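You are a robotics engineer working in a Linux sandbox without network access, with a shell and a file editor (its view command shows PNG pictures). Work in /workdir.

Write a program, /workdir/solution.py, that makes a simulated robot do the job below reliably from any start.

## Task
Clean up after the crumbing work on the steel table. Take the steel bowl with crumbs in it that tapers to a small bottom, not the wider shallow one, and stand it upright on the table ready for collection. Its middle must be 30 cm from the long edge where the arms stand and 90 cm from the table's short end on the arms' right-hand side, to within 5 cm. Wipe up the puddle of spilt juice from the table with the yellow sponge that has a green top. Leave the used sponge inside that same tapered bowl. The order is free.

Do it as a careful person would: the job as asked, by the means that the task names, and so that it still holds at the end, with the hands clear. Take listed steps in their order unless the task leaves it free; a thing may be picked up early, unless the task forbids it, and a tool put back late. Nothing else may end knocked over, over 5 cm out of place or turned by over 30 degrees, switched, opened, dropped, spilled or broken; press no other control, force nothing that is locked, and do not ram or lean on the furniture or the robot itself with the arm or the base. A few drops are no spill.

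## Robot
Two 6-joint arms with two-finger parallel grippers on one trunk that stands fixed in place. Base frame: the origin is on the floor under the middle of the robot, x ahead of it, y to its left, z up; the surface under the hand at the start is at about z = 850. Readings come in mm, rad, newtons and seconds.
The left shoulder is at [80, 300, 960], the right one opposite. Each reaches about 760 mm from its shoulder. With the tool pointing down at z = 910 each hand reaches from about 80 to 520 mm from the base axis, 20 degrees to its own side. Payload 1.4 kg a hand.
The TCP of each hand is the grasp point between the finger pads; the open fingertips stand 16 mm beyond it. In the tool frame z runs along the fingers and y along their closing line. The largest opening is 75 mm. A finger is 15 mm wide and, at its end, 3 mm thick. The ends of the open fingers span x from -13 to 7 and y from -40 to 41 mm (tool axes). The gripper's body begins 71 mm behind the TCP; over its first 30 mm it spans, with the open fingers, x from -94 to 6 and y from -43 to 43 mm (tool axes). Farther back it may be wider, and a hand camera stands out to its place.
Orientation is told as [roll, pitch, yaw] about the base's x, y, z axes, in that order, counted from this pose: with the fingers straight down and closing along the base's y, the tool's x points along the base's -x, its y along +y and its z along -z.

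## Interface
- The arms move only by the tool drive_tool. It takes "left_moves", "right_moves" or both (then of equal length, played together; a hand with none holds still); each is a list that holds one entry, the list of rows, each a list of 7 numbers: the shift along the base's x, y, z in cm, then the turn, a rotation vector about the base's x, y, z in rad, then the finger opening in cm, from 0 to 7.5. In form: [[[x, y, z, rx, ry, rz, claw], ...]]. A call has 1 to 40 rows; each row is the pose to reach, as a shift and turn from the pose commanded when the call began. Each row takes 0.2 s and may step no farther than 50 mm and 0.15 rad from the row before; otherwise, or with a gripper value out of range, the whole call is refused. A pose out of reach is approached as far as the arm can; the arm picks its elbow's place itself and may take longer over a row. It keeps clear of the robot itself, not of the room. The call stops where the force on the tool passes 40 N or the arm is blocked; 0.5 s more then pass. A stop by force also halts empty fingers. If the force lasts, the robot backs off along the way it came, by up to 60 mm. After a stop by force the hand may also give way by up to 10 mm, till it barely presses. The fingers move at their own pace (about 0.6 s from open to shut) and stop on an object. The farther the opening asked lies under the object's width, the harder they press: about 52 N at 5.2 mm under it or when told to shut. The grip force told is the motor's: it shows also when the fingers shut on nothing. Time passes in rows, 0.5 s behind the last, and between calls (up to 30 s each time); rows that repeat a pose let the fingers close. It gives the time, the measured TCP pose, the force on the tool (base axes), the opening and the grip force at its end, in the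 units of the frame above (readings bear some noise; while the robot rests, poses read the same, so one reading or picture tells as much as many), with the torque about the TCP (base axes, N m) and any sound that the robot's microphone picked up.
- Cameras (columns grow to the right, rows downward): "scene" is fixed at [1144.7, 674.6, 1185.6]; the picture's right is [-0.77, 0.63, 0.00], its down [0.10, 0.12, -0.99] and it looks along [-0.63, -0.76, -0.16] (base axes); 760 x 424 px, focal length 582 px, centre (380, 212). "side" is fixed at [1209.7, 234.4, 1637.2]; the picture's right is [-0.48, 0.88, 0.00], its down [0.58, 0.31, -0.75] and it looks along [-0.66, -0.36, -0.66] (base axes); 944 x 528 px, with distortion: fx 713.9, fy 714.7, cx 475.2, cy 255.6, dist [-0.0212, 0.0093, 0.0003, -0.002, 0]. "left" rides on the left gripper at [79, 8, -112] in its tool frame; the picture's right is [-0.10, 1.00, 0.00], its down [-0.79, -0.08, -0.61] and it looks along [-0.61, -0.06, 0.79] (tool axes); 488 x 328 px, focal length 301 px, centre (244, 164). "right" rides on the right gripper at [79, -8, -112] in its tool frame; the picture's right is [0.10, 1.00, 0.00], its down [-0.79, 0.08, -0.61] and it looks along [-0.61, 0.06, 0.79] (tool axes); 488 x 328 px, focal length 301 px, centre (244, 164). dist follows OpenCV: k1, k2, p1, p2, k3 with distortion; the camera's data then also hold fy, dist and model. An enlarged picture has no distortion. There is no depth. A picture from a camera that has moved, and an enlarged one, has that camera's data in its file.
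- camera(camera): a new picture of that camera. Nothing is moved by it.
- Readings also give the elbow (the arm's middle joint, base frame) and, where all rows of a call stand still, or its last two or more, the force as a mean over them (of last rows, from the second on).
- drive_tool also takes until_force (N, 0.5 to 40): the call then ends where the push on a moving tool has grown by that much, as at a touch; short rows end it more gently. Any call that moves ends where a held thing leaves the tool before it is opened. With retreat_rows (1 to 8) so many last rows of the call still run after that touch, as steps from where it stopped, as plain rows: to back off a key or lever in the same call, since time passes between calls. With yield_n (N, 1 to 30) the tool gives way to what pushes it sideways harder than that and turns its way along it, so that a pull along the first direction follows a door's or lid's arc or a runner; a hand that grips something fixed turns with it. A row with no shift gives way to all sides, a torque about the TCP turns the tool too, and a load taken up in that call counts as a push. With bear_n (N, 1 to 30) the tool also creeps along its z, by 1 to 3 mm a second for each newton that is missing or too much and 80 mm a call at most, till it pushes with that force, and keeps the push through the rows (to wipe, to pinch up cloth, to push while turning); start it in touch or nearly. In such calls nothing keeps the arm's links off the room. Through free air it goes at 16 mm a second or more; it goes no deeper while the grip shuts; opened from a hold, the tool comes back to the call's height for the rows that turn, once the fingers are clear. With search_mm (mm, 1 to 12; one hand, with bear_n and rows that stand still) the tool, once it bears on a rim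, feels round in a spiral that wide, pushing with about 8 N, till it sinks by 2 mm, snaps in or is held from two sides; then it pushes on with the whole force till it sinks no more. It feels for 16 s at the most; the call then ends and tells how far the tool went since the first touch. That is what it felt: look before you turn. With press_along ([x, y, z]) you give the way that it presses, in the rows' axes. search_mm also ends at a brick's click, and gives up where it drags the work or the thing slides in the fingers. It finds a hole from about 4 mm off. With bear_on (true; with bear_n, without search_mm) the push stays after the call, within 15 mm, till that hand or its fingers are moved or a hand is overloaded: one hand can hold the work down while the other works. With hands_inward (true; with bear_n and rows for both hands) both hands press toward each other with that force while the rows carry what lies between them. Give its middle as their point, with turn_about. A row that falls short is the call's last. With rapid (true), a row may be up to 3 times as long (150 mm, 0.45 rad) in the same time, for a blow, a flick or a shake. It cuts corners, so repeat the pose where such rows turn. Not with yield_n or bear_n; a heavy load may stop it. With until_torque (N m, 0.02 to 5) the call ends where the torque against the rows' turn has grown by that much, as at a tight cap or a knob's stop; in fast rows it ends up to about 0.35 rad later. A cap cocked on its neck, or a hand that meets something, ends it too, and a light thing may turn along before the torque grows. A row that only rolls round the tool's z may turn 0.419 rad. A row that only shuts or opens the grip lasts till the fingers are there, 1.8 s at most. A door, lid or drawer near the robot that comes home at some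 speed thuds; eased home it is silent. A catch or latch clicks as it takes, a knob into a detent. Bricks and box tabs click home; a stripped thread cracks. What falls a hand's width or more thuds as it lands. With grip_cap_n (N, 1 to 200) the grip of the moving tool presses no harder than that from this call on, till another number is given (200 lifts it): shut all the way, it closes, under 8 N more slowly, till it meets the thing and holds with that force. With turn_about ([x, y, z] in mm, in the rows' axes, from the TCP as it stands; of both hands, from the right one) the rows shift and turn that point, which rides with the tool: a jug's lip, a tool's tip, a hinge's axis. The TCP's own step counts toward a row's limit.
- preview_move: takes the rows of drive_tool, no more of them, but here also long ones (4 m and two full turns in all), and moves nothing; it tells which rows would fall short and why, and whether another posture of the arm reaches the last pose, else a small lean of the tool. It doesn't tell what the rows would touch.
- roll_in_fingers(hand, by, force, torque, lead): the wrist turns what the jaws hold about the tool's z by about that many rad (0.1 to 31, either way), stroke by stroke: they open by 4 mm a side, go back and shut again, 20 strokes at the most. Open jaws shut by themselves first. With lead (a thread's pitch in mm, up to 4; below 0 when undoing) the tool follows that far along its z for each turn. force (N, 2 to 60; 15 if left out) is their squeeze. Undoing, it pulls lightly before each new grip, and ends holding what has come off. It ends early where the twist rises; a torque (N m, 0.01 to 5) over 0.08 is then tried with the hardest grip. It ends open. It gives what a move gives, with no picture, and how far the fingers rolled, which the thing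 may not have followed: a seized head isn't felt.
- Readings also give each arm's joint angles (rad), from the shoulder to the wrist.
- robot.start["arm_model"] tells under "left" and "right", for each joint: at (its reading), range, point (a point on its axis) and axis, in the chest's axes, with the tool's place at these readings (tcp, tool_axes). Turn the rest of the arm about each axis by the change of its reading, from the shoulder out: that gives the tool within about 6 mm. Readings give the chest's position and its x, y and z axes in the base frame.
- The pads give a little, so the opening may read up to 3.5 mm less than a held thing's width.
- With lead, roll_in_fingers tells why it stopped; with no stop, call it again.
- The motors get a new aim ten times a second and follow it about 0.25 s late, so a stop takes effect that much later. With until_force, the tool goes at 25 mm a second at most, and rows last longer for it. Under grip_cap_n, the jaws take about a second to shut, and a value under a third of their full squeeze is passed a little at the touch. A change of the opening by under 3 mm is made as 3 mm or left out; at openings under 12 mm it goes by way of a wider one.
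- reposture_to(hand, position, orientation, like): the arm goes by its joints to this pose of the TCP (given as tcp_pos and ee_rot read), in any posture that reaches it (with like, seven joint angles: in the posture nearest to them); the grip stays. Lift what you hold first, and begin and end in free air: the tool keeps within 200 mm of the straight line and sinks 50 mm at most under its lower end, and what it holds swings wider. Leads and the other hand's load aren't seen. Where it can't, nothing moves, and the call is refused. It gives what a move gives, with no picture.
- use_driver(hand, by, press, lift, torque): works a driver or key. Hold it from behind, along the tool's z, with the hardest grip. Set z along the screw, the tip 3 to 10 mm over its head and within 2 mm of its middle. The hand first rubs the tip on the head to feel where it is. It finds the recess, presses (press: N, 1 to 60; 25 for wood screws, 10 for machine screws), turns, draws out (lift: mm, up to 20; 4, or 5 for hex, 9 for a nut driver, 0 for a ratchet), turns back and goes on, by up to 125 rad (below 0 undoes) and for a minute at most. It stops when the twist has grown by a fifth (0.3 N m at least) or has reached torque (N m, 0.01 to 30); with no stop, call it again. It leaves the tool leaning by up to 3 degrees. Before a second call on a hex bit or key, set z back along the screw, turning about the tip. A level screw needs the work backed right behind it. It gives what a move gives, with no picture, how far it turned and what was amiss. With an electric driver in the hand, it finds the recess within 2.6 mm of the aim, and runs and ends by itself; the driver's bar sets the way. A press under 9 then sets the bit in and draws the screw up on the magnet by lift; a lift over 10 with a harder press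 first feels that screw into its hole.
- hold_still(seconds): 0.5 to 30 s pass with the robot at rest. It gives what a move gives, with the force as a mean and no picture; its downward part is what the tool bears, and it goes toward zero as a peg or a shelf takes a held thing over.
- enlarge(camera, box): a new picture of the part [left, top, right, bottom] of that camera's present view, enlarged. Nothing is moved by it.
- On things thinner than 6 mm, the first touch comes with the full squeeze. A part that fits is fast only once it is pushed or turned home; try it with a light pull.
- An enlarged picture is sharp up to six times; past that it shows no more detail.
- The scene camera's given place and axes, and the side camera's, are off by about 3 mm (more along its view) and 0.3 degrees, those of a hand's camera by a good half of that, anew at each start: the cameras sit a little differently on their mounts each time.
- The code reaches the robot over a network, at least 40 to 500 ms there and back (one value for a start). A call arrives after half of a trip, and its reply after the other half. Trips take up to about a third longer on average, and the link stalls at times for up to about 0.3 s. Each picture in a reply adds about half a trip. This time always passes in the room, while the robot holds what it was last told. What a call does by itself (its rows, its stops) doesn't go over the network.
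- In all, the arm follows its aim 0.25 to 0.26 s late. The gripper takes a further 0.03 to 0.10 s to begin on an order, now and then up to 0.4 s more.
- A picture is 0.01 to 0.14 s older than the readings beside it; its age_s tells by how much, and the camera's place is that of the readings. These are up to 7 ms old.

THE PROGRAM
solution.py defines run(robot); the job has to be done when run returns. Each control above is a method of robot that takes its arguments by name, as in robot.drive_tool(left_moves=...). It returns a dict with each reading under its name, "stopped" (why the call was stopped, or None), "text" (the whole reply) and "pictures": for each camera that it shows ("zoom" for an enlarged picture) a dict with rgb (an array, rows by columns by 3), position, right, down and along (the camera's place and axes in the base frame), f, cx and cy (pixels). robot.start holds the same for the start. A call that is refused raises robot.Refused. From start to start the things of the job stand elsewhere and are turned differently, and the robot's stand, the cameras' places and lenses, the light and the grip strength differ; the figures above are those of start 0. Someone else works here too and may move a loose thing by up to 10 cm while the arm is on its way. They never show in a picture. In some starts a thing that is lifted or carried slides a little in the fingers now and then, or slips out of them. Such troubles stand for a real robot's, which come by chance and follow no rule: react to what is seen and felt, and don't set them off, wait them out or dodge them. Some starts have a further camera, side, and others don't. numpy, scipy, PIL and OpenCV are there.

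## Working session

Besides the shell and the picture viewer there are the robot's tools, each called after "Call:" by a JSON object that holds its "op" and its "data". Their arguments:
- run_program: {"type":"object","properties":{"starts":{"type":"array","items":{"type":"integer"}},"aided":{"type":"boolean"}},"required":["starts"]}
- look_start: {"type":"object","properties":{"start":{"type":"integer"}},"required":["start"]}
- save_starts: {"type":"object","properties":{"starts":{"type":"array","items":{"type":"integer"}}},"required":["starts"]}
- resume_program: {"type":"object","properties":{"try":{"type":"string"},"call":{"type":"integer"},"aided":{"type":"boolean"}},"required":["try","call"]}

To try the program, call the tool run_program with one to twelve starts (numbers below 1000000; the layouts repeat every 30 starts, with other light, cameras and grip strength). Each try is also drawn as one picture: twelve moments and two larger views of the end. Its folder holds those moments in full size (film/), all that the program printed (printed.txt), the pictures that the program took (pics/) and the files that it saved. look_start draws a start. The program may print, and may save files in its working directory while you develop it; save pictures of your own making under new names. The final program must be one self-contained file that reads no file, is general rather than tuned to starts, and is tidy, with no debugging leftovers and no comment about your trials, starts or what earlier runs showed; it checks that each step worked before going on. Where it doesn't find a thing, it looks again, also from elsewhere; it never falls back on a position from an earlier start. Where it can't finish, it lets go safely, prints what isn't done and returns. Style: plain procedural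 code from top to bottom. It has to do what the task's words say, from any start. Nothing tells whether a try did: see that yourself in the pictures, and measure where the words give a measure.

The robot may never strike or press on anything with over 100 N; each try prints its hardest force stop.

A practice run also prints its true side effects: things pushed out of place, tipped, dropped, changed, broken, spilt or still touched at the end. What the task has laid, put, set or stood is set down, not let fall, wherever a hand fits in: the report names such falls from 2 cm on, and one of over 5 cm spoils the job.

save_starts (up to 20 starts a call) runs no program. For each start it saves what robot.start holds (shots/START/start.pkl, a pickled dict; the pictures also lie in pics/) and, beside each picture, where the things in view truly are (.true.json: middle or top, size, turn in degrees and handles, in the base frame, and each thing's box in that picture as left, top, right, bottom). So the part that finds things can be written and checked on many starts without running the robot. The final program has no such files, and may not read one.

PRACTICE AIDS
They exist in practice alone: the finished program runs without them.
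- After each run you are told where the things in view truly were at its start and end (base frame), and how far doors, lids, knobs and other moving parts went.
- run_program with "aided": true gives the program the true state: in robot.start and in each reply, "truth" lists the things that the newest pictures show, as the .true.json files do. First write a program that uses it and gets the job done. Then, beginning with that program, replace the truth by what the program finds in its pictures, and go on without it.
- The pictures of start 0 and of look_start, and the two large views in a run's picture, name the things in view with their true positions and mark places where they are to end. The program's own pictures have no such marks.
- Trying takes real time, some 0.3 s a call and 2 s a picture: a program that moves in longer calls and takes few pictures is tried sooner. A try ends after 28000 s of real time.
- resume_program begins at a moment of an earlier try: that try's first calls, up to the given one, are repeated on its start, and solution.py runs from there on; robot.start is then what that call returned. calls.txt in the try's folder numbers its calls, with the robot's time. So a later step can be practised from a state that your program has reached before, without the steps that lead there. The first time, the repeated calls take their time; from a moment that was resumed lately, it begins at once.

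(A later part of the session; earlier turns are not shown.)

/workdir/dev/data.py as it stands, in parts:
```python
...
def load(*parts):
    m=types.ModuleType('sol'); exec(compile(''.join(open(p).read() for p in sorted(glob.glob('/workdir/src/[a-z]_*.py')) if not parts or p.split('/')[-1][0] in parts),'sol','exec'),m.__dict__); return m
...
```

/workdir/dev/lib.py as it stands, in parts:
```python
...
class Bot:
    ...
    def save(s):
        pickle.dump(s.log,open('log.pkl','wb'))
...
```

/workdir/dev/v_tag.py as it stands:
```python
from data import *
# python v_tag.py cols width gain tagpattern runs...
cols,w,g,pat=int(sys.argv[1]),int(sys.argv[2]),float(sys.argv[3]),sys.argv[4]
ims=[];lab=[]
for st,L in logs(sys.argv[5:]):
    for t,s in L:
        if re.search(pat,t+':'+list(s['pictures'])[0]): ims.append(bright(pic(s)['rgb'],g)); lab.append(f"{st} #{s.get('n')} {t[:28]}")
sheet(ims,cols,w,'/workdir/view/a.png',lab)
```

Call:
{"op": "run_program", "data": {"starts": [180,184,187,191], "aided": true}}

```text
start 180: the program ran to its end; ended at 311 s after 160 calls; force stops 0; side effects: none; picture: runs/022_start180/film.png
truly, at the start (base frame, mm): tapered steel bowl middle [721.0, -169.0, 880.0], turned -132.0 degrees; steel table top [980.0, 100.0, 850.0], turned -90.0 degrees; sponge middle [431.0, 92.0, 866.0]; wiping rag middle [450.0, -670.0, 855.0], its own corners [[415.0, -742.0, 852.0], [386.0, -724.0, 851.0], [381.0, -699.0, 860.0], [459.0, -747.0, 851.0]], 30% lying open; large shallow steel bowl middle [691.0, -580.0, 875.0], turned -90.0 degrees
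truly, at the end (base frame, mm): tapered steel bowl middle [663.0, 152.0, 880.0], turned -106.0 degrees; steel table top [980.0, 100.0, 850.0], turned -90.0 degrees; sponge middle [670.0, 158.0, 869.0]; wiping rag middle [450.0, -670.0, 855.0], its own corners [[415.0, -742.0, 852.0], [386.0, -724.0, 851.0], [381.0, -699.0, 860.0], [459.0, -747.0, 851.0]], 30% lying open
The job is done. cpu 39s stops 0

start 184: the program ran to its end; ended at 304 s after 163 calls; force stops 0; side effects: none; picture: runs/022_start184/film.png
truly, at the start (base frame, mm): tapered steel bowl middle [671.0, -230.0, 880.0], turned -90.0 degrees; steel table top [930.0, 50.0, 850.0], turned -90.0 degrees; sponge middle [434.0, 36.0, 866.0]; large shallow steel bowl middle [641.0, -630.0, 875.0], turned -90.0 degrees; wiping rag middle [400.0, -720.0, 855.0], its own corners [[365.0, -792.0, 852.0], [336.0, -774.0, 851.0], [331.0, -749.0, 860.0], [409.0, -797.0, 851.0]], 30% lying open
truly, at the end (base frame, mm): tapered steel bowl middle [631.0, 89.0, 880.0], turned -76.0 degrees; steel table top [930.0, 50.0, 850.0], turned -90.0 degrees; sponge middle [639.0, 92.0, 868.0]; wiping rag middle [400.0, -720.0, 855.0], its own corners [[365.0, -792.0, 852.0], [336.0, -774.0, 851.0], [331.0, -749.0, 860.0], [409.0, -797.0, 851.0]], 30% lying open; large shallow steel bowl middle [641.0, -630.0, 875.0], turned -90.0 degrees
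The job is done. cpu 42s stops 0

start 187: the program ran to its end; ended at 264 s after 154 calls; force stops 0; side effects: none; picture: runs/022_start187/film.png
truly, at the start (base frame, mm): tapered steel bowl middle [629.0, -196.0, 880.0], turned -6.0 degrees; steel table top [880.0, 100.0, 850.0], turned -90.0 degrees; sponge middle [315.0, -92.0, 866.0]; large shallow steel bowl middle [591.0, -580.0, 875.0], turned -90.0 degrees; wiping rag middle [350.0, -670.0, 855.0], its own corners [[315.0, -742.0, 852.0], [286.0, -724.0, 851.0], [281.0, -699.0, 860.0], [359.0, -747.0, 851.0]], 30% lying open
truly, at the end (base frame, mm): tapered steel bowl middle [574.0, 146.0, 880.0], turned 35.0 degrees; steel table top [880.0, 100.0, 850.0], turned -90.0 degrees; sponge middle [581.0, 143.0, 869.0]; wiping rag middle [350.0, -670.0, 855.0], its own corners [[315.0, -742.0, 852.0], [286.0, -724.0, 851.0], [281.0, -699.0, 860.0], [359.0, -747.0, 851.0]], 30% lying open; large shallow steel bowl middle [591.0, -580.0, 875.0], turned -90.0 degrees
The job is done. cpu 35s stops 1

start 191: the program ran to its end; ended at 316 s after 145 calls; force stops 0; side effects: none; picture: runs/022_start191/film.png
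truly, at the start (base frame, mm): tapered steel bowl middle [659.0, -177.0, 880.0], turned 70.0 degrees; steel table top [930.0, 100.0, 850.0], turned -90.0 degrees; sponge middle [402.0, 57.0, 866.0]; wiping rag middle [400.0, -670.0, 855.0], its own corners [[365.0, -742.0, 852.0], [336.0, -724.0, 851.0], [331.0, -699.0, 860.0], [409.0, -747.0, 851.0]], 30% lying open; large shallow steel bowl middle [641.0, -580.0, 875.0], turned -90.0 degrees
truly, at the end (base frame, mm): tapered steel bowl middle [629.0, 158.0, 880.0], turned 91.0 degrees; steel table top [930.0, 100.0, 850.0], turned -90.0 degrees; sponge middle [635.0, 152.0, 868.0]; wiping rag middle [400.0, -670.0, 855.0], its own corners [[365.0, -742.0, 852.0], [336.0, -724.0, 851.0], [331.0, -699.0, 860.0], [409.0, -747.0, 851.0]], 30% lying open; large shallow steel bowl middle [641.0, -580.0, 875.0], turned -90.0 degrees
The job is done. cpu 39s stops 0
```

```bash
cd /workdir; cut -c1-200 runs/022_start187/trace.txt | grep -v watch_bowl; grep -h -E 'measure_table|dropped' runs/022_start*/trace.txt; cd dev; python v_tag.py 4 400 1.3 'wet_points' 022
```

```text
goal dropped [582.1 145.8 850. ]
21 t27 measure_table None edge=279.05 goal=None true [580. 150.]
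36 t48 measure_table None edge=272.65 goal=[577.5 141.3] true [580. 150.]
38 t48 locate_bowl True bowl=[ 631.2 -190.7] stowed=False true [ 629. -196.] tilt 0
40 t48 locate_shallow_bowl None shallow=[ 582.3 -579. ] true [ 591. -580.]
40 t48 locate_puddle None dry
43 t61 face_bowl right {middle=[ 627.3 -200. ] error=[-8.8  1.3  2.9] match=0.44 lean=48.00 watched=[ 631.6 -190.9]} bowl=[ 629.5 -195.5] stowed=False true [ 629. -196.] tilt 0
48 t70 bear_along right False miss [  37.5 -293.     3.4] sag [ 0.  -1.  -0.6 -2.8  0.1  0.4] w14.3
   ! 50 drive_tool set_claw<carry_bowl<bring_bowl None ["right hand out of reach, approached as far as the arm can: row 1 (row 1: the arm can't take that pose from this posture; short by 0.0 mm and 0.
55 t78 face_bowl right {middle=[ 636.4 -196.9] error=[-6.3  1.5  3.4] match=0.47 lean=48.00 watched=[ 638.8 -189.2]} bowl=[ 637.6 -193. ] stowed=False true [ 637. -194.] tilt 0
63 t93 bear_along right True miss [ 1.3 -1.3 -1.6] sag [ 0.  -0.9 -0.4 -3.5  0.3  0.3] w10.2
69 t100 face_bowl right {middle=[581.9 134.1] error=[-8.7 -1.2  3.1] match=0.49 lean=48.00 watched=[584.3 135.1]} bowl=[583.1 134.6] stowed=False true [579. 134.] tilt 0
71 t107 bowl_shift [0. 0. 0.] true [579. 134.] tilt 0
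74 t110 locate_puddle None juice=1415pts@[484.2 -91.1]
76 t110 locate_sponge True sponge={middle=[304.6 -90.2] yaw=278.90 rest=0.00 error=[ 0.2 -0.   0.1] match=0.97} true [315. -92. 866.]
76 t110 choose_spot right [412.7 130. ] 
79 t116 face_bowl right {middle=[582.  134.1] error=[-9.1 -1.3  2.9] match=0.42 lean=48.00 watched=[584.2 135.2]} bowl=[583.1 134.7] stowed=False true [579. 134.] tilt 0
86 t129 bear_along right True miss [-1.6 -0.   0.4] sag [ 0.  -1.3 -0.4 -3.   0.4  0.4] w10.5
94 t137 face_bowl right {middle=[421.1 126.6] error=[-6.8 -2.   2.7] match=0.46 lean=48.00 watched=[418.3 128.2]} bowl=[419.7 127.4] stowed=False true [411. 127.] tilt 0
96 t143 wet_points right 1419pts@[484.6 -94.6] true [477. -98.]
96 t143 choose_spot right [419.7 127.4] 
104 t154 sponge_between_fingers right True 
105 t158 take_sponge right True sponge={middle=[311.1 -84.7] yaw=458.03 rest=0.00 error=[-4.8 -0.4  3. ] match=0.98} true [314. -92. 866.]
106 t158 bowl_shift [0. 0. 0.] true [411. 127.] tilt 0
108 t164 set_sponge_at right True 
114 t194 wipe right True 
115 t194 bowl_shift [0. 0. 0.] true [411. 127.] tilt 0
117 t198 bowl_shift [0. 0. 0.] true [411. 127.] tilt 0
122 t209 wet_points right 0pts@0 true [477. -98.]
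125 t213 face_bowl right {middle=[416.1 128.6] error=[-8.1 -1.7  2.8] match=0.50 lean=48.00 watched=[417.8 128.4]} bowl=[416.9 128.5] stowed=True true [411. 127.] tilt 0
128 t215 face_bowl right {middle=[416.7 128.2] error=[-8.2 -1.7  2.9] match=0.51 lean=48.00 watched=[418.  128.4]} bowl=[417.4 128.3] stowed=True true [411. 127.] tilt 0
134 t226 bear_along right False miss [-72.6  -6.5  18.1] sag [ 0.  -1.2 -0.8 -4.1  0.7  0.1] w8.3
141 t242 face_bowl left {middle=[503.1 154.1] error=[ 1.4 -2.3  2.1] match=0.48 lean=48.00 watched=[505.4 155. ]} bowl=[504.3 154.5] stowed=True true [499. 153.] tilt 0
146 t251 bear_along left True miss [-2.6  1.7 -4.7] sag [ 0.  -0.6 -0.9 -3.9 -0.4 -0.2] w10.5
152 t258 face_bowl left {middle=[576.1 146.2] error=[-0.6 -2.2  2. ] match=0.48 lean=48.00 watched=[581.6 147.8]} bowl=[578.9 147. ] stowed=True true [574. 146.] tilt 0
154 t264 bowl_shift [0. 0. 0.] true [574. 146.] tilt 0
The job is done.
goal dropped [672.1 152.4 850. ]
21 t30 measure_table None edge=371.44 goal=None true [680. 150.]
36 t55 measure_table None edge=371.77 goal=[672.2 152.6] true [680. 150.]
goal dropped [630.1  95.5 850. ]
21 t28 measure_table None edge=329.76 goal=None true [630. 100.]
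36 t50 measure_table None edge=328.82 goal=[629.5  95.3] true [630. 100.]
goal dropped [582.1 145.8 850. ]
21 t27 measure_table None edge=279.05 goal=None true [580. 150.]
36 t48 measure_table None edge=272.65 goal=[577.5 141.3] true [580. 150.]
goal dropped [635.5 145.3 850. ]
21 t34 measure_table None edge=330.79 goal=None true [630. 150.]
36 t62 measure_table None edge=330.99 goal=[635.3 142.8] true [630. 150.]
```

View /workdir/view/a.png

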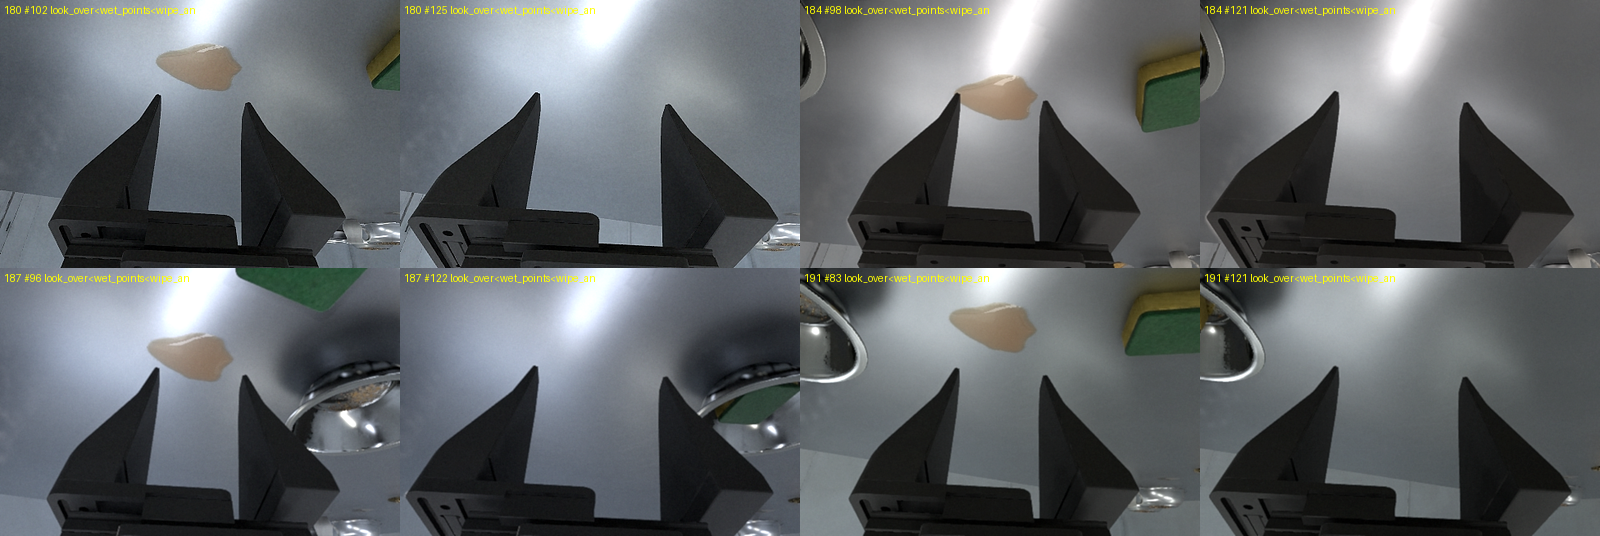

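```bash
cd /workdir; cat src/[a-z]_*.py > solution.py; python -c "import solution"; python -m pyflakes solution.py 2>/dev/null; grep -n -i -E 'truth|open\(|pickle|print\(' solution.py; wc -l solution.py; head -30 solution.py; md5sum solution.py
```

```text
1155:        print("The robot refused a call:", refusal)
1163:    print("Not done: " + ", ".join(undone) if undone else "The job is done.")
1163 solution.py
"""Wipe up the juice with the sponge, leave the sponge in the tapered bowl and stand that bowl in its place.

Lengths are in mm and angles in rad, in the robot's base frame. A pose is a position and the tool's axes as columns.
"""
import cv2
import numpy as np
from scipy import ndimage, optimize
from scipy.spatial.transform import Rotation

GOAL_FROM_EDGE, GOAL_FROM_END = 300.0, 900.0
TABLE_Z = 850.0
UP = np.array([0.0, 0.0, 1.0])
TOOL_DOWN = np.diag([-1.0, 1.0, -1.0])
ARM_BASE = {"left": np.array([60.0, 300.0]), "right": np.array([60.0, -300.0])}
SHOULDER_OUT, SHOULDER_Z = 20.0, 960.0
UPPER_ARM, FOREARM, WRIST_LINK, ELBOW_BEND = 264.0, 252.2, 73.7, 0.2402
WRIST_TO_TCP = np.array([44.5, 0.0, 166.5])
JOINT_LOW = np.array([-2.4, -1.0, 0.55, -1.48, -1.4, -2.0])
JOINT_HIGH = np.array([2.4, 1.9, 2.75, 1.5, 1.4, 2.0])
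JOINT_LAG = np.array([0.0035, 0.0105, 0.007, 0.0075, 0.0065, 0.006])
OPEN = 75.0

arms = {}


# Moving the arms

def turn(vector):
    return Rotation.from_rotvec(vector).as_matrix()

1c249a243beeb34f2a094c35f1d86b60  solution.py
```

Call:
{"op": "run_program", "data": {"starts": [20,21,22,23,24,25,26,27,28,29]}}

```text
start 20: the program ran to its end; ended at 175 s after 98 calls; force stops 0; side effects: none; picture: runs/023_start20/film.png
truly, at the start (base frame, mm): tapered steel bowl middle [718.0, -244.0, 880.0], turned -118.0 degrees; steel table top [980.0, 50.0, 850.0], turned -90.0 degrees; sponge middle [432.0, -41.0, 866.0]; wiping rag middle [450.0, -720.0, 855.0], its own corners [[415.0, -792.0, 852.0], [386.0, -774.0, 851.0], [381.0, -749.0, 860.0], [459.0, -797.0, 851.0]], 30% lying open; large shallow steel bowl middle [691.0, -630.0, 875.0], turned -90.0 degrees
truly, at the end (base frame, mm): tapered steel bowl middle [685.0, 92.0, 880.0], turned -95.0 degrees; steel table top [980.0, 50.0, 850.0], turned -90.0 degrees; sponge middle [691.0, 88.0, 868.0]; wiping rag middle [450.0, -720.0, 855.0], its own corners [[415.0, -792.0, 852.0], [386.0, -774.0, 851.0], [381.0, -749.0, 860.0], [459.0, -797.0, 851.0]], 30% lying open
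The job is done.

start 21: the program ran to its end; ended at 191 s after 98 calls; force stops 0; side effects: none; picture: runs/023_start21/film.png
truly, at the start (base frame, mm): tapered steel bowl middle [686.0, -134.0, 880.0], turned 88.0 degrees; sponge middle [380.0, 10.0, 866.0]; wiping rag middle [400.0, -620.0, 855.0], its own corners [[365.0, -692.0, 852.0], [336.0, -674.0, 851.0], [331.0, -649.0, 860.0], [409.0, -697.0, 851.0]], 30% lying open; large shallow steel bowl middle [641.0, -530.0, 875.0], turned -90.0 degrees
truly, at the end (base frame, mm): tapered steel bowl middle [625.0, 191.0, 880.0], turned 108.0 degrees; steel table top [930.0, 150.0, 850.0], turned -90.0 degrees; sponge middle [624.0, 192.0, 868.0]; wiping rag middle [400.0, -620.0, 855.0], its own corners [[365.0, -692.0, 852.0], [336.0, -674.0, 851.0], [331.0, -649.0, 860.0], [409.0, -697.0, 851.0]], 30% lying open; large shallow steel bowl middle [641.0, -530.0, 875.0], turned -90.0 degrees
The job is done.

start 22: the program ran to its end; ended at 169 s after 93 calls; force stops 0; side effects: none; picture: runs/023_start22/film.png
truly, at the start (base frame, mm): tapered steel bowl middle [637.0, -141.0, 880.0], turned 117.0 degrees; steel table top [880.0, 150.0, 850.0], turned -90.0 degrees; sponge middle [315.0, 80.0, 866.0]; large shallow steel bowl middle [591.0, -530.0, 875.0], turned -90.0 degrees; wiping rag middle [350.0, -620.0, 855.0], its own corners [[315.0, -692.0, 852.0], [286.0, -674.0, 851.0], [281.0, -649.0, 860.0], [359.0, -697.0, 851.0]], 30% lying open
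truly, at the end (base frame, mm): tapered steel bowl middle [588.0, 201.0, 880.0], turned 141.0 degrees; steel table top [880.0, 150.0, 850.0], turned -90.0 degrees; sponge middle [584.0, 207.0, 868.0]; wiping rag middle [350.0, -620.0, 855.0], its own corners [[315.0, -692.0, 852.0], [286.0, -674.0, 851.0], [281.0, -649.0, 860.0], [359.0, -697.0, 851.0]], 30% lying open; large shallow steel bowl middle [591.0, -530.0, 875.0], turned -90.0 degrees
The job is done.

start 23: the program ran to its end; ended at 178 s after 102 calls; force stops 0; side effects: none; picture: runs/023_start23/film.png
truly, at the start (base frame, mm): tapered steel bowl middle [682.0, -193.0, 880.0], turned 77.0 degrees; steel table top [930.0, 100.0, 850.0], turned -90.0 degrees; sponge middle [392.0, -16.0, 866.0]; wiping rag middle [400.0, -670.0, 855.0], its own corners [[365.0, -742.0, 852.0], [336.0, -724.0, 851.0], [331.0, -699.0, 860.0], [409.0, -747.0, 851.0]], 30% lying open; large shallow steel bowl middle [641.0, -580.0, 875.0], turned -90.0 degrees
truly, at the end (base frame, mm): tapered steel bowl middle [628.0, 148.0, 880.0], turned 94.0 degrees; steel table top [930.0, 100.0, 850.0], turned -90.0 degrees; sponge middle [635.0, 145.0, 869.0]; wiping rag middle [400.0, -670.0, 855.0], its own corners [[365.0, -742.0, 852.0], [336.0, -724.0, 851.0], [331.0, -699.0, 860.0], [409.0, -747.0, 851.0]], 30% lying open; large shallow steel bowl middle [641.0, -580.0, 875.0], turned -90.0 degrees
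The job is done.

start 24: the program ran to its end; ended at 196 s after 107 calls; force stops 0; side effects: none; picture: runs/023_start24/film.png
truly, at the start (base frame, mm): tapered steel bowl middle [683.0, -222.0, 880.0], turned -110.0 degrees; steel table top [930.0, 50.0, 850.0], turned -90.0 degrees; sponge middle [378.0, -88.0, 866.0]; large shallow steel bowl middle [641.0, -630.0, 875.0], turned -90.0 degrees
truly, at the end (base frame, mm): tapered steel bowl middle [628.0, 98.0, 880.0], turned -80.0 degrees; steel table top [930.0, 50.0, 850.0], turned -90.0 degrees; sponge middle [629.0, 99.0, 868.0]; wiping rag middle [400.0, -720.0, 855.0], its own corners [[365.0, -792.0, 852.0], [336.0, -774.0, 851.0], [331.0, -749.0, 860.0], [409.0, -797.0, 851.0]], 30% lying open; large shallow steel bowl middle [641.0, -630.0, 875.0], turned -90.0 degrees
The job is done.

start 25: the program ran to its end; ended at 178 s after 100 calls; force stops 0; side effects: none; picture: runs/023_start25/film.png
truly, at the start (base frame, mm): tapered steel bowl middle [630.0, -229.0, 880.0], turned 46.0 degrees; steel table top [880.0, 50.0, 850.0], turned -90.0 degrees; sponge middle [359.0, 75.0, 866.0]; large shallow steel bowl middle [591.0, -630.0, 875.0], turned -90.0 degrees; wiping rag middle [350.0, -720.0, 855.0], its own corners [[315.0, -792.0, 852.0], [286.0, -774.0, 851.0], [281.0, -749.0, 860.0], [359.0, -797.0, 851.0]], 30% lying open
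truly, at the end (base frame, mm): tapered steel bowl middle [589.0, 84.0, 880.0], turned 76.0 degrees; steel table top [880.0, 50.0, 850.0], turned -90.0 degrees; sponge middle [591.0, 90.0, 868.0]; wiping rag middle [350.0, -720.0, 855.0], its own corners [[315.0, -792.0, 852.0], [286.0, -774.0, 851.0], [281.0, -749.0, 860.0], [359.0, -797.0, 851.0]], 30% lying open; large shallow steel bowl middle [591.0, -630.0, 875.0], turned -90.0 degrees
The job is done.

start 26: the program ran to its end; ended at 194 s after 101 calls; force stops 0; side effects: none; picture: runs/023_start26/film.png
truly, at the start (base frame, mm): tapered steel bowl middle [651.0, -230.0, 880.0], turned 33.0 degrees; steel table top [930.0, 50.0, 850.0], turned -90.0 degrees; sponge middle [415.0, 42.0, 866.0]; large shallow steel bowl middle [641.0, -630.0, 875.0], turned -90.0 degrees; wiping rag middle [400.0, -720.0, 855.0], its own corners [[365.0, -792.0, 852.0], [336.0, -774.0, 851.0], [331.0, -749.0, 860.0], [409.0, -797.0, 851.0]], 30% lying open
truly, at the end (base frame, mm): tapered steel bowl middle [623.0, 101.0, 880.0], turned 58.0 degrees; steel table top [930.0, 50.0, 850.0], turned -90.0 degrees; sponge middle [628.0, 100.0, 868.0]; wiping rag middle [400.0, -720.0, 855.0], its own corners [[365.0, -792.0, 852.0], [336.0, -774.0, 851.0], [331.0, -749.0, 860.0], [409.0, -797.0, 851.0]], 30% lying open; large shallow steel bowl middle [641.0, -630.0, 875.0], turned -90.0 degrees
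The job is done.

start 27: the program ran to its end; ended at 226 s after 111 calls; force stops 0; side effects: none; picture: runs/023_start27/film.png
truly, at the start (base frame, mm): tapered steel bowl middle [660.0, -116.0, 880.0], turned -96.0 degrees; steel table top [930.0, 150.0, 850.0], turned -90.0 degrees; sponge middle [432.0, 89.0, 866.0]; wiping rag middle [400.0, -620.0, 855.0], its own corners [[365.0, -692.0, 852.0], [336.0, -674.0, 851.0], [331.0, -649.0, 860.0], [409.0, -697.0, 851.0]], 30% lying open; large shallow steel bowl middle [641.0, -530.0, 875.0], turned -90.0 degrees
truly, at the end (base frame, mm): tapered steel bowl middle [631.0, 190.0, 880.0], turned -76.0 degrees; steel table top [930.0, 150.0, 850.0], turned -90.0 degrees; sponge middle [627.0, 187.0, 868.0]; wiping rag middle [400.0, -620.0, 855.0], its own corners [[365.0, -692.0, 852.0], [336.0, -674.0, 851.0], [331.0, -649.0, 860.0], [409.0, -697.0, 851.0]], 30% lying open; large shallow steel bowl middle [641.0, -530.0, 875.0], turned -90.0 degrees
The job is done.

start 28: the program ran to its end; ended at 182 s after 100 calls; force stops 0; side effects: none; picture: runs/023_start28/film.png
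truly, at the start (base frame, mm): tapered steel bowl middle [676.0, -212.0, 880.0], turned -50.0 degrees; steel table top [930.0, 50.0, 850.0], turned -90.0 degrees; sponge middle [419.0, -44.0, 866.0]; large shallow steel bowl middle [641.0, -630.0, 875.0], turned -90.0 degrees; wiping rag middle [400.0, -720.0, 855.0], its own corners [[365.0, -792.0, 852.0], [336.0, -774.0, 851.0], [331.0, -749.0, 860.0], [409.0, -797.0, 851.0]], 30% lying open
truly, at the end (base frame, mm): tapered steel bowl middle [620.0, 111.0, 880.0], turned -22.0 degrees; steel table top [930.0, 50.0, 850.0], turned -90.0 degrees; sponge middle [619.0, 114.0, 868.0]; wiping rag middle [400.0, -720.0, 855.0], its own corners [[365.0, -792.0, 852.0], [336.0, -774.0, 851.0], [331.0, -749.0, 860.0], [409.0, -797.0, 851.0]], 30% lying open; large shallow steel bowl middle [641.0, -630.0, 875.0], turned -90.0 degrees
The job is done.

start 29: the program ran to its end; ended at 162 s after 94 calls; force stops 0; side effects: none; picture: runs/023_start29/film.png
truly, at the start (base frame, mm): tapered steel bowl middle [635.0, -219.0, 880.0], turned 100.0 degrees; steel table top [880.0, 50.0, 850.0], turned -90.0 degrees; sponge middle [400.0, -13.0, 866.0]; large shallow steel bowl middle [591.0, -630.0, 875.0], turned -90.0 degrees; wiping rag middle [350.0, -720.0, 855.0], its own corners [[315.0, -792.0, 852.0], [286.0, -774.0, 851.0], [281.0, -749.0, 860.0], [359.0, -797.0, 851.0]], 30% lying open
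truly, at the end (base frame, mm): tapered steel bowl middle [575.0, 95.0, 880.0], turned 127.0 degrees; steel table top [880.0, 50.0, 850.0], turned -90.0 degrees; sponge middle [579.0, 92.0, 868.0]; wiping rag middle [350.0, -720.0, 855.0], its own corners [[315.0, -792.0, 852.0], [286.0, -774.0, 851.0], [281.0, -749.0, 860.0], [359.0, -797.0, 851.0]], 30% lying open; large shallow steel bowl middle [591.0, -630.0, 875.0], turned -90.0 degrees
The job is done.
```

```bash
cd /workdir; python - <<'E'
import numpy as np
R={20:((980,50),(685,92),(691,88,868)),21:((930,150),(625,191),(624,192,868)),22:((880,150),(588,201),(584,207,868)),23:((930,100),(628,148),(635,145,869)),24:((930,50),(628,98),(629,99,868)),25:((880,50),(589,84),(591,90,868)),26:((930,50),(623,101),(628,100,868)),27:((930,150),(631,190),(627,187,868)),28:((930,50),(620,111),(619,114,868)),29:((880,50),(575,95),(579,92,868))}
for k,(t,b,s) in R.items():
    g=np.array(t)+(-300,50); print(k,'goal',g,'bowl error',np.array(b)-g,round(np.linalg.norm(np.array(b)-g)),'mm; sponge off bowl middle',round(np.linalg.norm(np.array(s[:2])-b)),'z',s[2])
from PIL import Image, ImageEnhance, ImageDraw
import glob
o=Image.new('RGB',(1600,1000))
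for i,k in enumerate(R):
    fs=sorted(glob.glob(f'runs/023_start{k}/film/*.png'))
    for j,f in enumerate((fs[0],fs[-1])):
        im=Image.open(f).convert('RGB'); w,h=im.size
        im=im.crop((int(w*.12),int(h*.42),int(w*.92),int(h*.42)+int(w*.4))).resize((400,200),Image.LANCZOS)
        im=ImageEnhance.Brightness(im).enhance(1.4); ImageDraw.Draw(im).text((4,4),f'{k} {"start" if j==0 else "end"}',fill='yellow')
        o.paste(im,((i%2)*800+j*400,(i//2)*200))
o.save('view/a.png')
E
ls runs/023_start27; head -5 runs/023_start27/calls.txt; ls runs/023_start27/pics | grep png | tr '\n' ' '
```

```text
20 goal [680 100] bowl error [ 5 -8] 9 mm; sponge off bowl middle 7 z 868
21 goal [630 200] bowl error [-5 -9] 10 mm; sponge off bowl middle 1 z 868
22 goal [580 200] bowl error [8 1] 8 mm; sponge off bowl middle 7 z 868
23 goal [630 150] bowl error [-2 -2] 3 mm; sponge off bowl middle 8 z 869
24 goal [630 100] bowl error [-2 -2] 3 mm; sponge off bowl middle 1 z 868
25 goal [580 100] bowl error [  9 -16] 18 mm; sponge off bowl middle 6 z 868
26 goal [630 100] bowl error [-7  1] 7 mm; sponge off bowl middle 5 z 868
27 goal [630 200] bowl error [  1 -10] 10 mm; sponge off bowl middle 5 z 868
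28 goal [630 100] bowl error [-10  11] 15 mm; sponge off bowl middle 3 z 868
29 goal [580 100] bowl error [-5 -5] 7 mm; sponge off bowl middle 5 z 868
calls.txt
film
film.png
pics
printed.txt
solution.py
1 1.6 s drive_tool
2 2.6 s reposture_to
3 4.5 s drive_tool
4 6.2 s drive_tool
5 7.1 s reposture_to
000_left.png 000_right.png 000_scene.png 000_side.png 008_scene.png 009_side.png 010_left.png 011_right.png 013_right.png 016_right.png 018_right.png 021_right.png 023_right.png 026_scene.png 027_zoom.png 028_scene.png 029_scene.png 030_side.png 032_right.png 033_scene.png 034_zoom.png 037_zoom.png 038_right.png 052_zoom.png 053_right.png 056_right.png 060_left.png 062_left.png 064_left.png 067_left.png 077_right.png 080_right.png 082_right.png 084_right.png 087_zoom.png 099_zoom.png 101_zoom.png 107_right.png 110_zoom.png 111_right.png 113_zoom.png 114_right.png 130_zoom.png 131_right.png 134_zoom.png 
```

View /workdir/view/a.png

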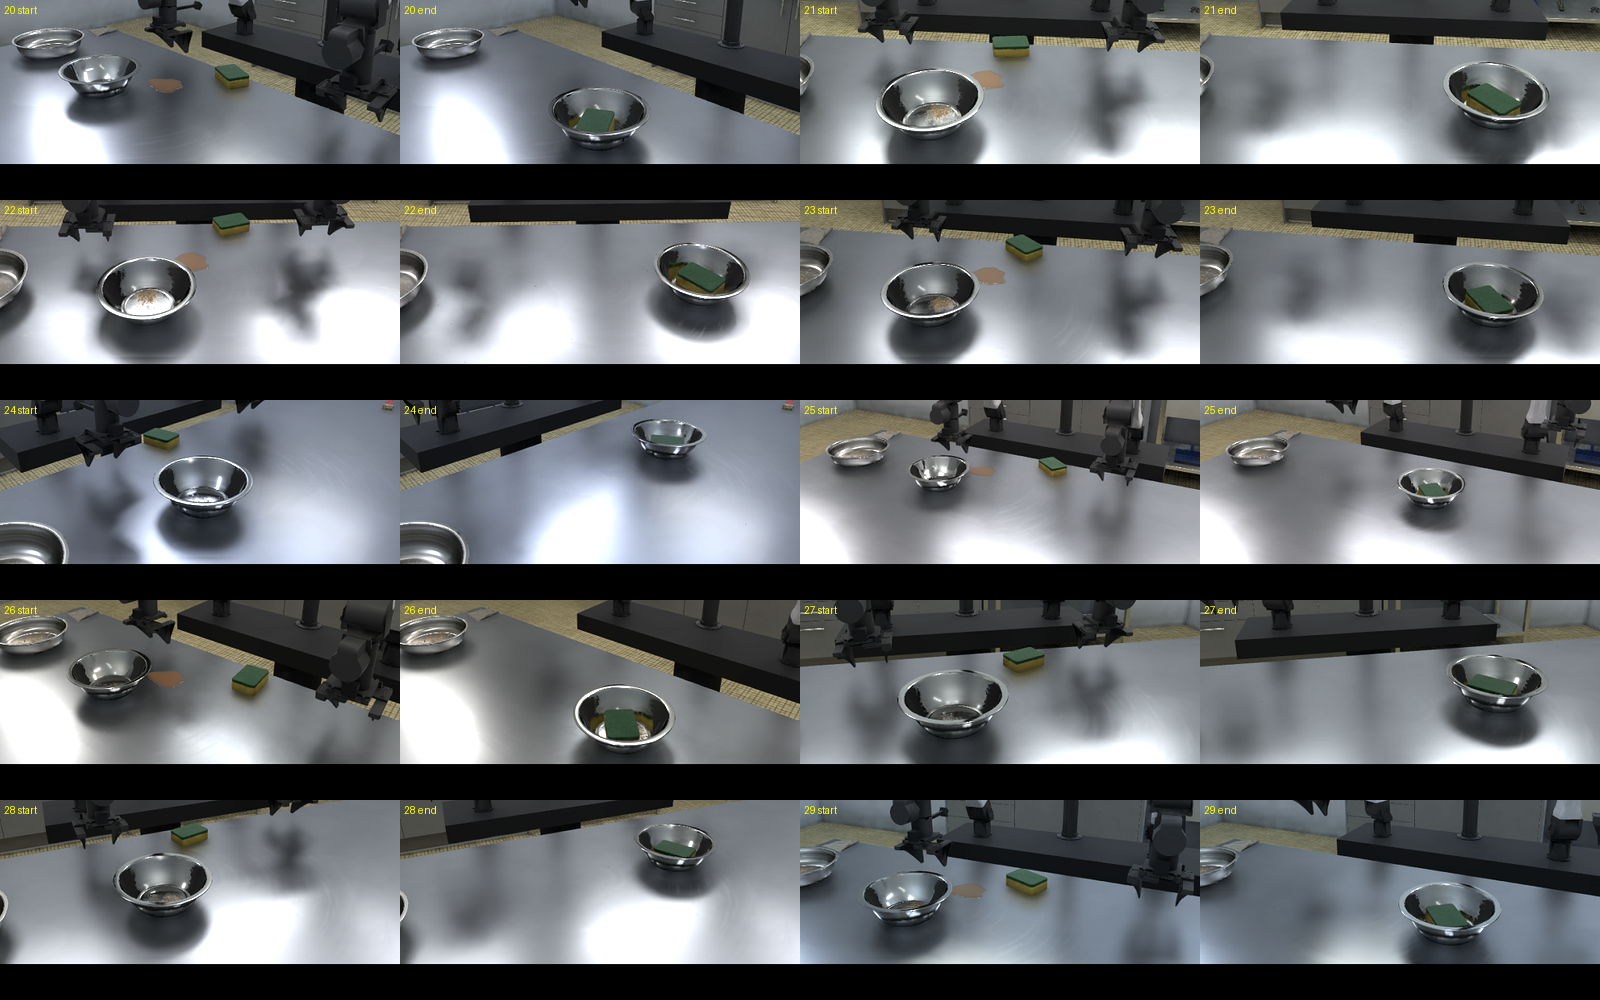

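```bash
cd /workdir; python - <<'E'
import numpy as np, glob, json
from PIL import Image, ImageEnhance, ImageDraw
o=Image.new('RGB',(1600,5*268))
for i,k in enumerate(range(20,30)):
    sel=[];seq=[]
    for f in sorted(glob.glob(f'runs/023_start{k}/pics/*.png')):
        n=f.split('/')[-1][:-4]
        if not n.endswith(('left','right')) or int(n[:3])<25: continue
        j=json.load(open(f[:-4]+'.json')); p=np.array(j['position']); a=np.array(j['along']); r=np.array(j['right'])
        kind='bowl' if abs(r[2])>0.4 else 'over' if p[2]>1070 and abs(a[2])>0.8 and p[2]<1095 else 'sp'
        seq.append(f"{n[:5]}:{kind}{np.round(p).astype(int).tolist()}" if kind=='bowl' else f"{n[:5]}:{int(p[2])}")
        if abs(r[2])<0.4: sel.append((f,p))
    print(k,' '.join(seq))
E
```

```text
20 032_r:1076 038_r:bowl[467, -174, 1026] 054_r:bowl[328, -269, 1027] 057_r:1078 059_r:995 062_r:971 064_r:958 066_r:923 087_r:1077 091_r:bowl[333, -278, 1029] 095_r:bowl[335, -278, 1026] 117_r:bowl[428, 46, 1025]
21 032_r:1078 038_r:bowl[436, -110, 1026] 056_r:bowl[255, -240, 1029] 059_r:1077 061_r:996 064_r:964 066_r:949 069_r:920 089_r:1076 093_r:bowl[258, -250, 1029] 097_r:bowl[259, -250, 1028] 118_l:bowl[365, 154, 1026]
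22 032_r:1077 038_r:bowl[382, -117, 1025] 051_r:bowl[366, -182, 1027] 055_r:1077 057_r:996 060_r:965 062_r:950 064_r:922 086_r:1078 089_r:bowl[369, -190, 1028] 093_r:bowl[369, -189, 1026] 111_r:bowl[349, 104, 1025]
23 032_r:1077 040_r:bowl[411, -92, 1028] 058_r:bowl[268, -256, 1030] 061_r:1078 063_r:996 066_r:966 068_r:954 070_r:923 094_r:1077 098_r:bowl[266, -259, 1028] 101_r:bowl[267, -261, 1027] 121_r:bowl[384, 69, 1025]
24 032_r:1077 038_r:bowl[429, -166, 1026] 049_r:bowl[359, -173, 1028] 063_r:bowl[378, -245, 1028] 067_r:1077 069_r:995 072_r:970 074_r:955 076_r:923 100_r:1078 103_r:bowl[382, -253, 1027] 106_r:bowl[383, -254, 1026] 127_l:bowl[362, 101, 1026]
25 032_r:1076 040_r:bowl[461, -181, 1025] 056_r:bowl[391, -245, 1027] 059_r:1079 061_r:996 064_r:968 066_r:955 068_r:924 093_r:1077 097_r:bowl[384, -250, 1026] 100_r:bowl[383, -248, 1026] 118_r:bowl[338, 17, 1026]
26 033_r:1077 039_r:bowl[412, -161, 1027] 055_r:bowl[268, -265, 1028] 058_r:1078 060_r:995 063_r:970 065_r:957 067_r:923 092_r:1077 096_r:bowl[268, -269, 1028] 099_r:bowl[274, -269, 1025] 121_l:bowl[364, 104, 1026]
27 032_r:1078 038_r:bowl[415, -98, 1027] 053_r:bowl[362, -193, 1028] 056_r:1077 060_l:995 062_l:973 064_l:954 067_l:924 077_r:994 080_r:971 082_r:958 084_r:927 107_r:1078 111_r:bowl[368, -198, 1028] 114_r:bowl[368, -197, 1026] 131_r:bowl[386, 112, 1024]
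28 032_r:1077 038_r:bowl[439, -159, 1026] 055_r:bowl[268, -270, 1028] 058_r:1077 061_r:997 063_r:962 065_r:949 068_r:919 092_r:1077 096_r:bowl[270, -276, 1029] 099_r:bowl[272, -277, 1026] 119_l:bowl[360, 106, 1027]
29 032_r:1076 038_r:bowl[389, -159, 1025] 053_r:bowl[381, -236, 1026] 056_r:1078 058_r:995 061_r:967 063_r:954 065_r:923 087_r:1080 090_r:bowl[384, -246, 1027] 094_r:bowl[384, -244, 1029] 112_r:bowl[324, 28, 1027]
```

```bash
cd /workdir; python - <<'E'
import numpy as np, glob, json
from PIL import Image, ImageEnhance, ImageDraw
o=Image.new('RGB',(1600,5*269))
for i,k in enumerate(range(20,30)):
    sel=[]
    for f in sorted(glob.glob(f'runs/023_start{k}/pics/*_right.png')):
        j=json.load(open(f[:-4]+'.json'))
        if int(f.split('/')[-1][:3])>25 and j['position'][2]>1070: sel.append(f)
    for j,f in enumerate(sel[-2:]):
        im=ImageEnhance.Brightness(Image.open(f).convert('RGB').resize((400,269),Image.LANCZOS)).enhance(1.3)
        ImageDraw.Draw(im).text((4,4),f'{k} {"before" if j==0 else "after"}',fill='yellow'); o.paste(im,((i%2)*800+j*400,(i//2)*269))
o.save('view/a.png')
o=Image.new('RGB',(1600,900))
fs=[f for f in sorted(glob.glob('runs/023_start24/pics/*.png')) if 26<int(f.split('/')[-1][:3])<66 and ('zoom' in f)]
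print(fs)
for i,f in enumerate(fs[:9]):
    im=ImageEnhance.Brightness(Image.open(f).convert('RGB').resize((533,300),Image.LANCZOS)).enhance(1.3)
    ImageDraw.Draw(im).text((4,4),f.split('/')[-1],fill='yellow'); o.paste(im,((i%3)*533,(i//3)*300))
o.save('view/b.png')
E
sed -n 28,58p runs/023_start24/calls.txt | tr '\n' ';'
```

```text
['runs/023_start24/pics/027_zoom.png', 'runs/023_start24/pics/034_zoom.png', 'runs/023_start24/pics/037_zoom.png', 'runs/023_start24/pics/045_zoom.png', 'runs/023_start24/pics/048_zoom.png', 'runs/023_start24/pics/062_zoom.png']
28 38.5 s camera;29 38.7 s camera;30 39.1 s enlarge;31 44.6 s drive_tool;32 44.7 s enlarge;33 45.6 s camera;34 48.7 s drive_tool;35 50.3 s drive_tool;36 51.9 s drive_tool;37 54.0 s drive_tool;38 55.0 s drive_tool;39 55.1 s enlarge;40 57.0 s drive_tool;41 57.1 s enlarge;42 57.9 s camera;43 61.1 s drive_tool;44 62.7 s drive_tool;45 63.7 s drive_tool;46 64.7 s drive_tool;47 66.2 s drive_tool;48 67.6 s drive_tool;49 69.4 s drive_tool;50 70.9 s drive_tool;51 72.9 s drive_tool;52 74.3 s drive_tool;53 74.4 s enlarge;54 75.2 s camera;55 81.5 s drive_tool;56 81.6 s camera;57 84.3 s drive_tool;58 84.5 s camera;
```

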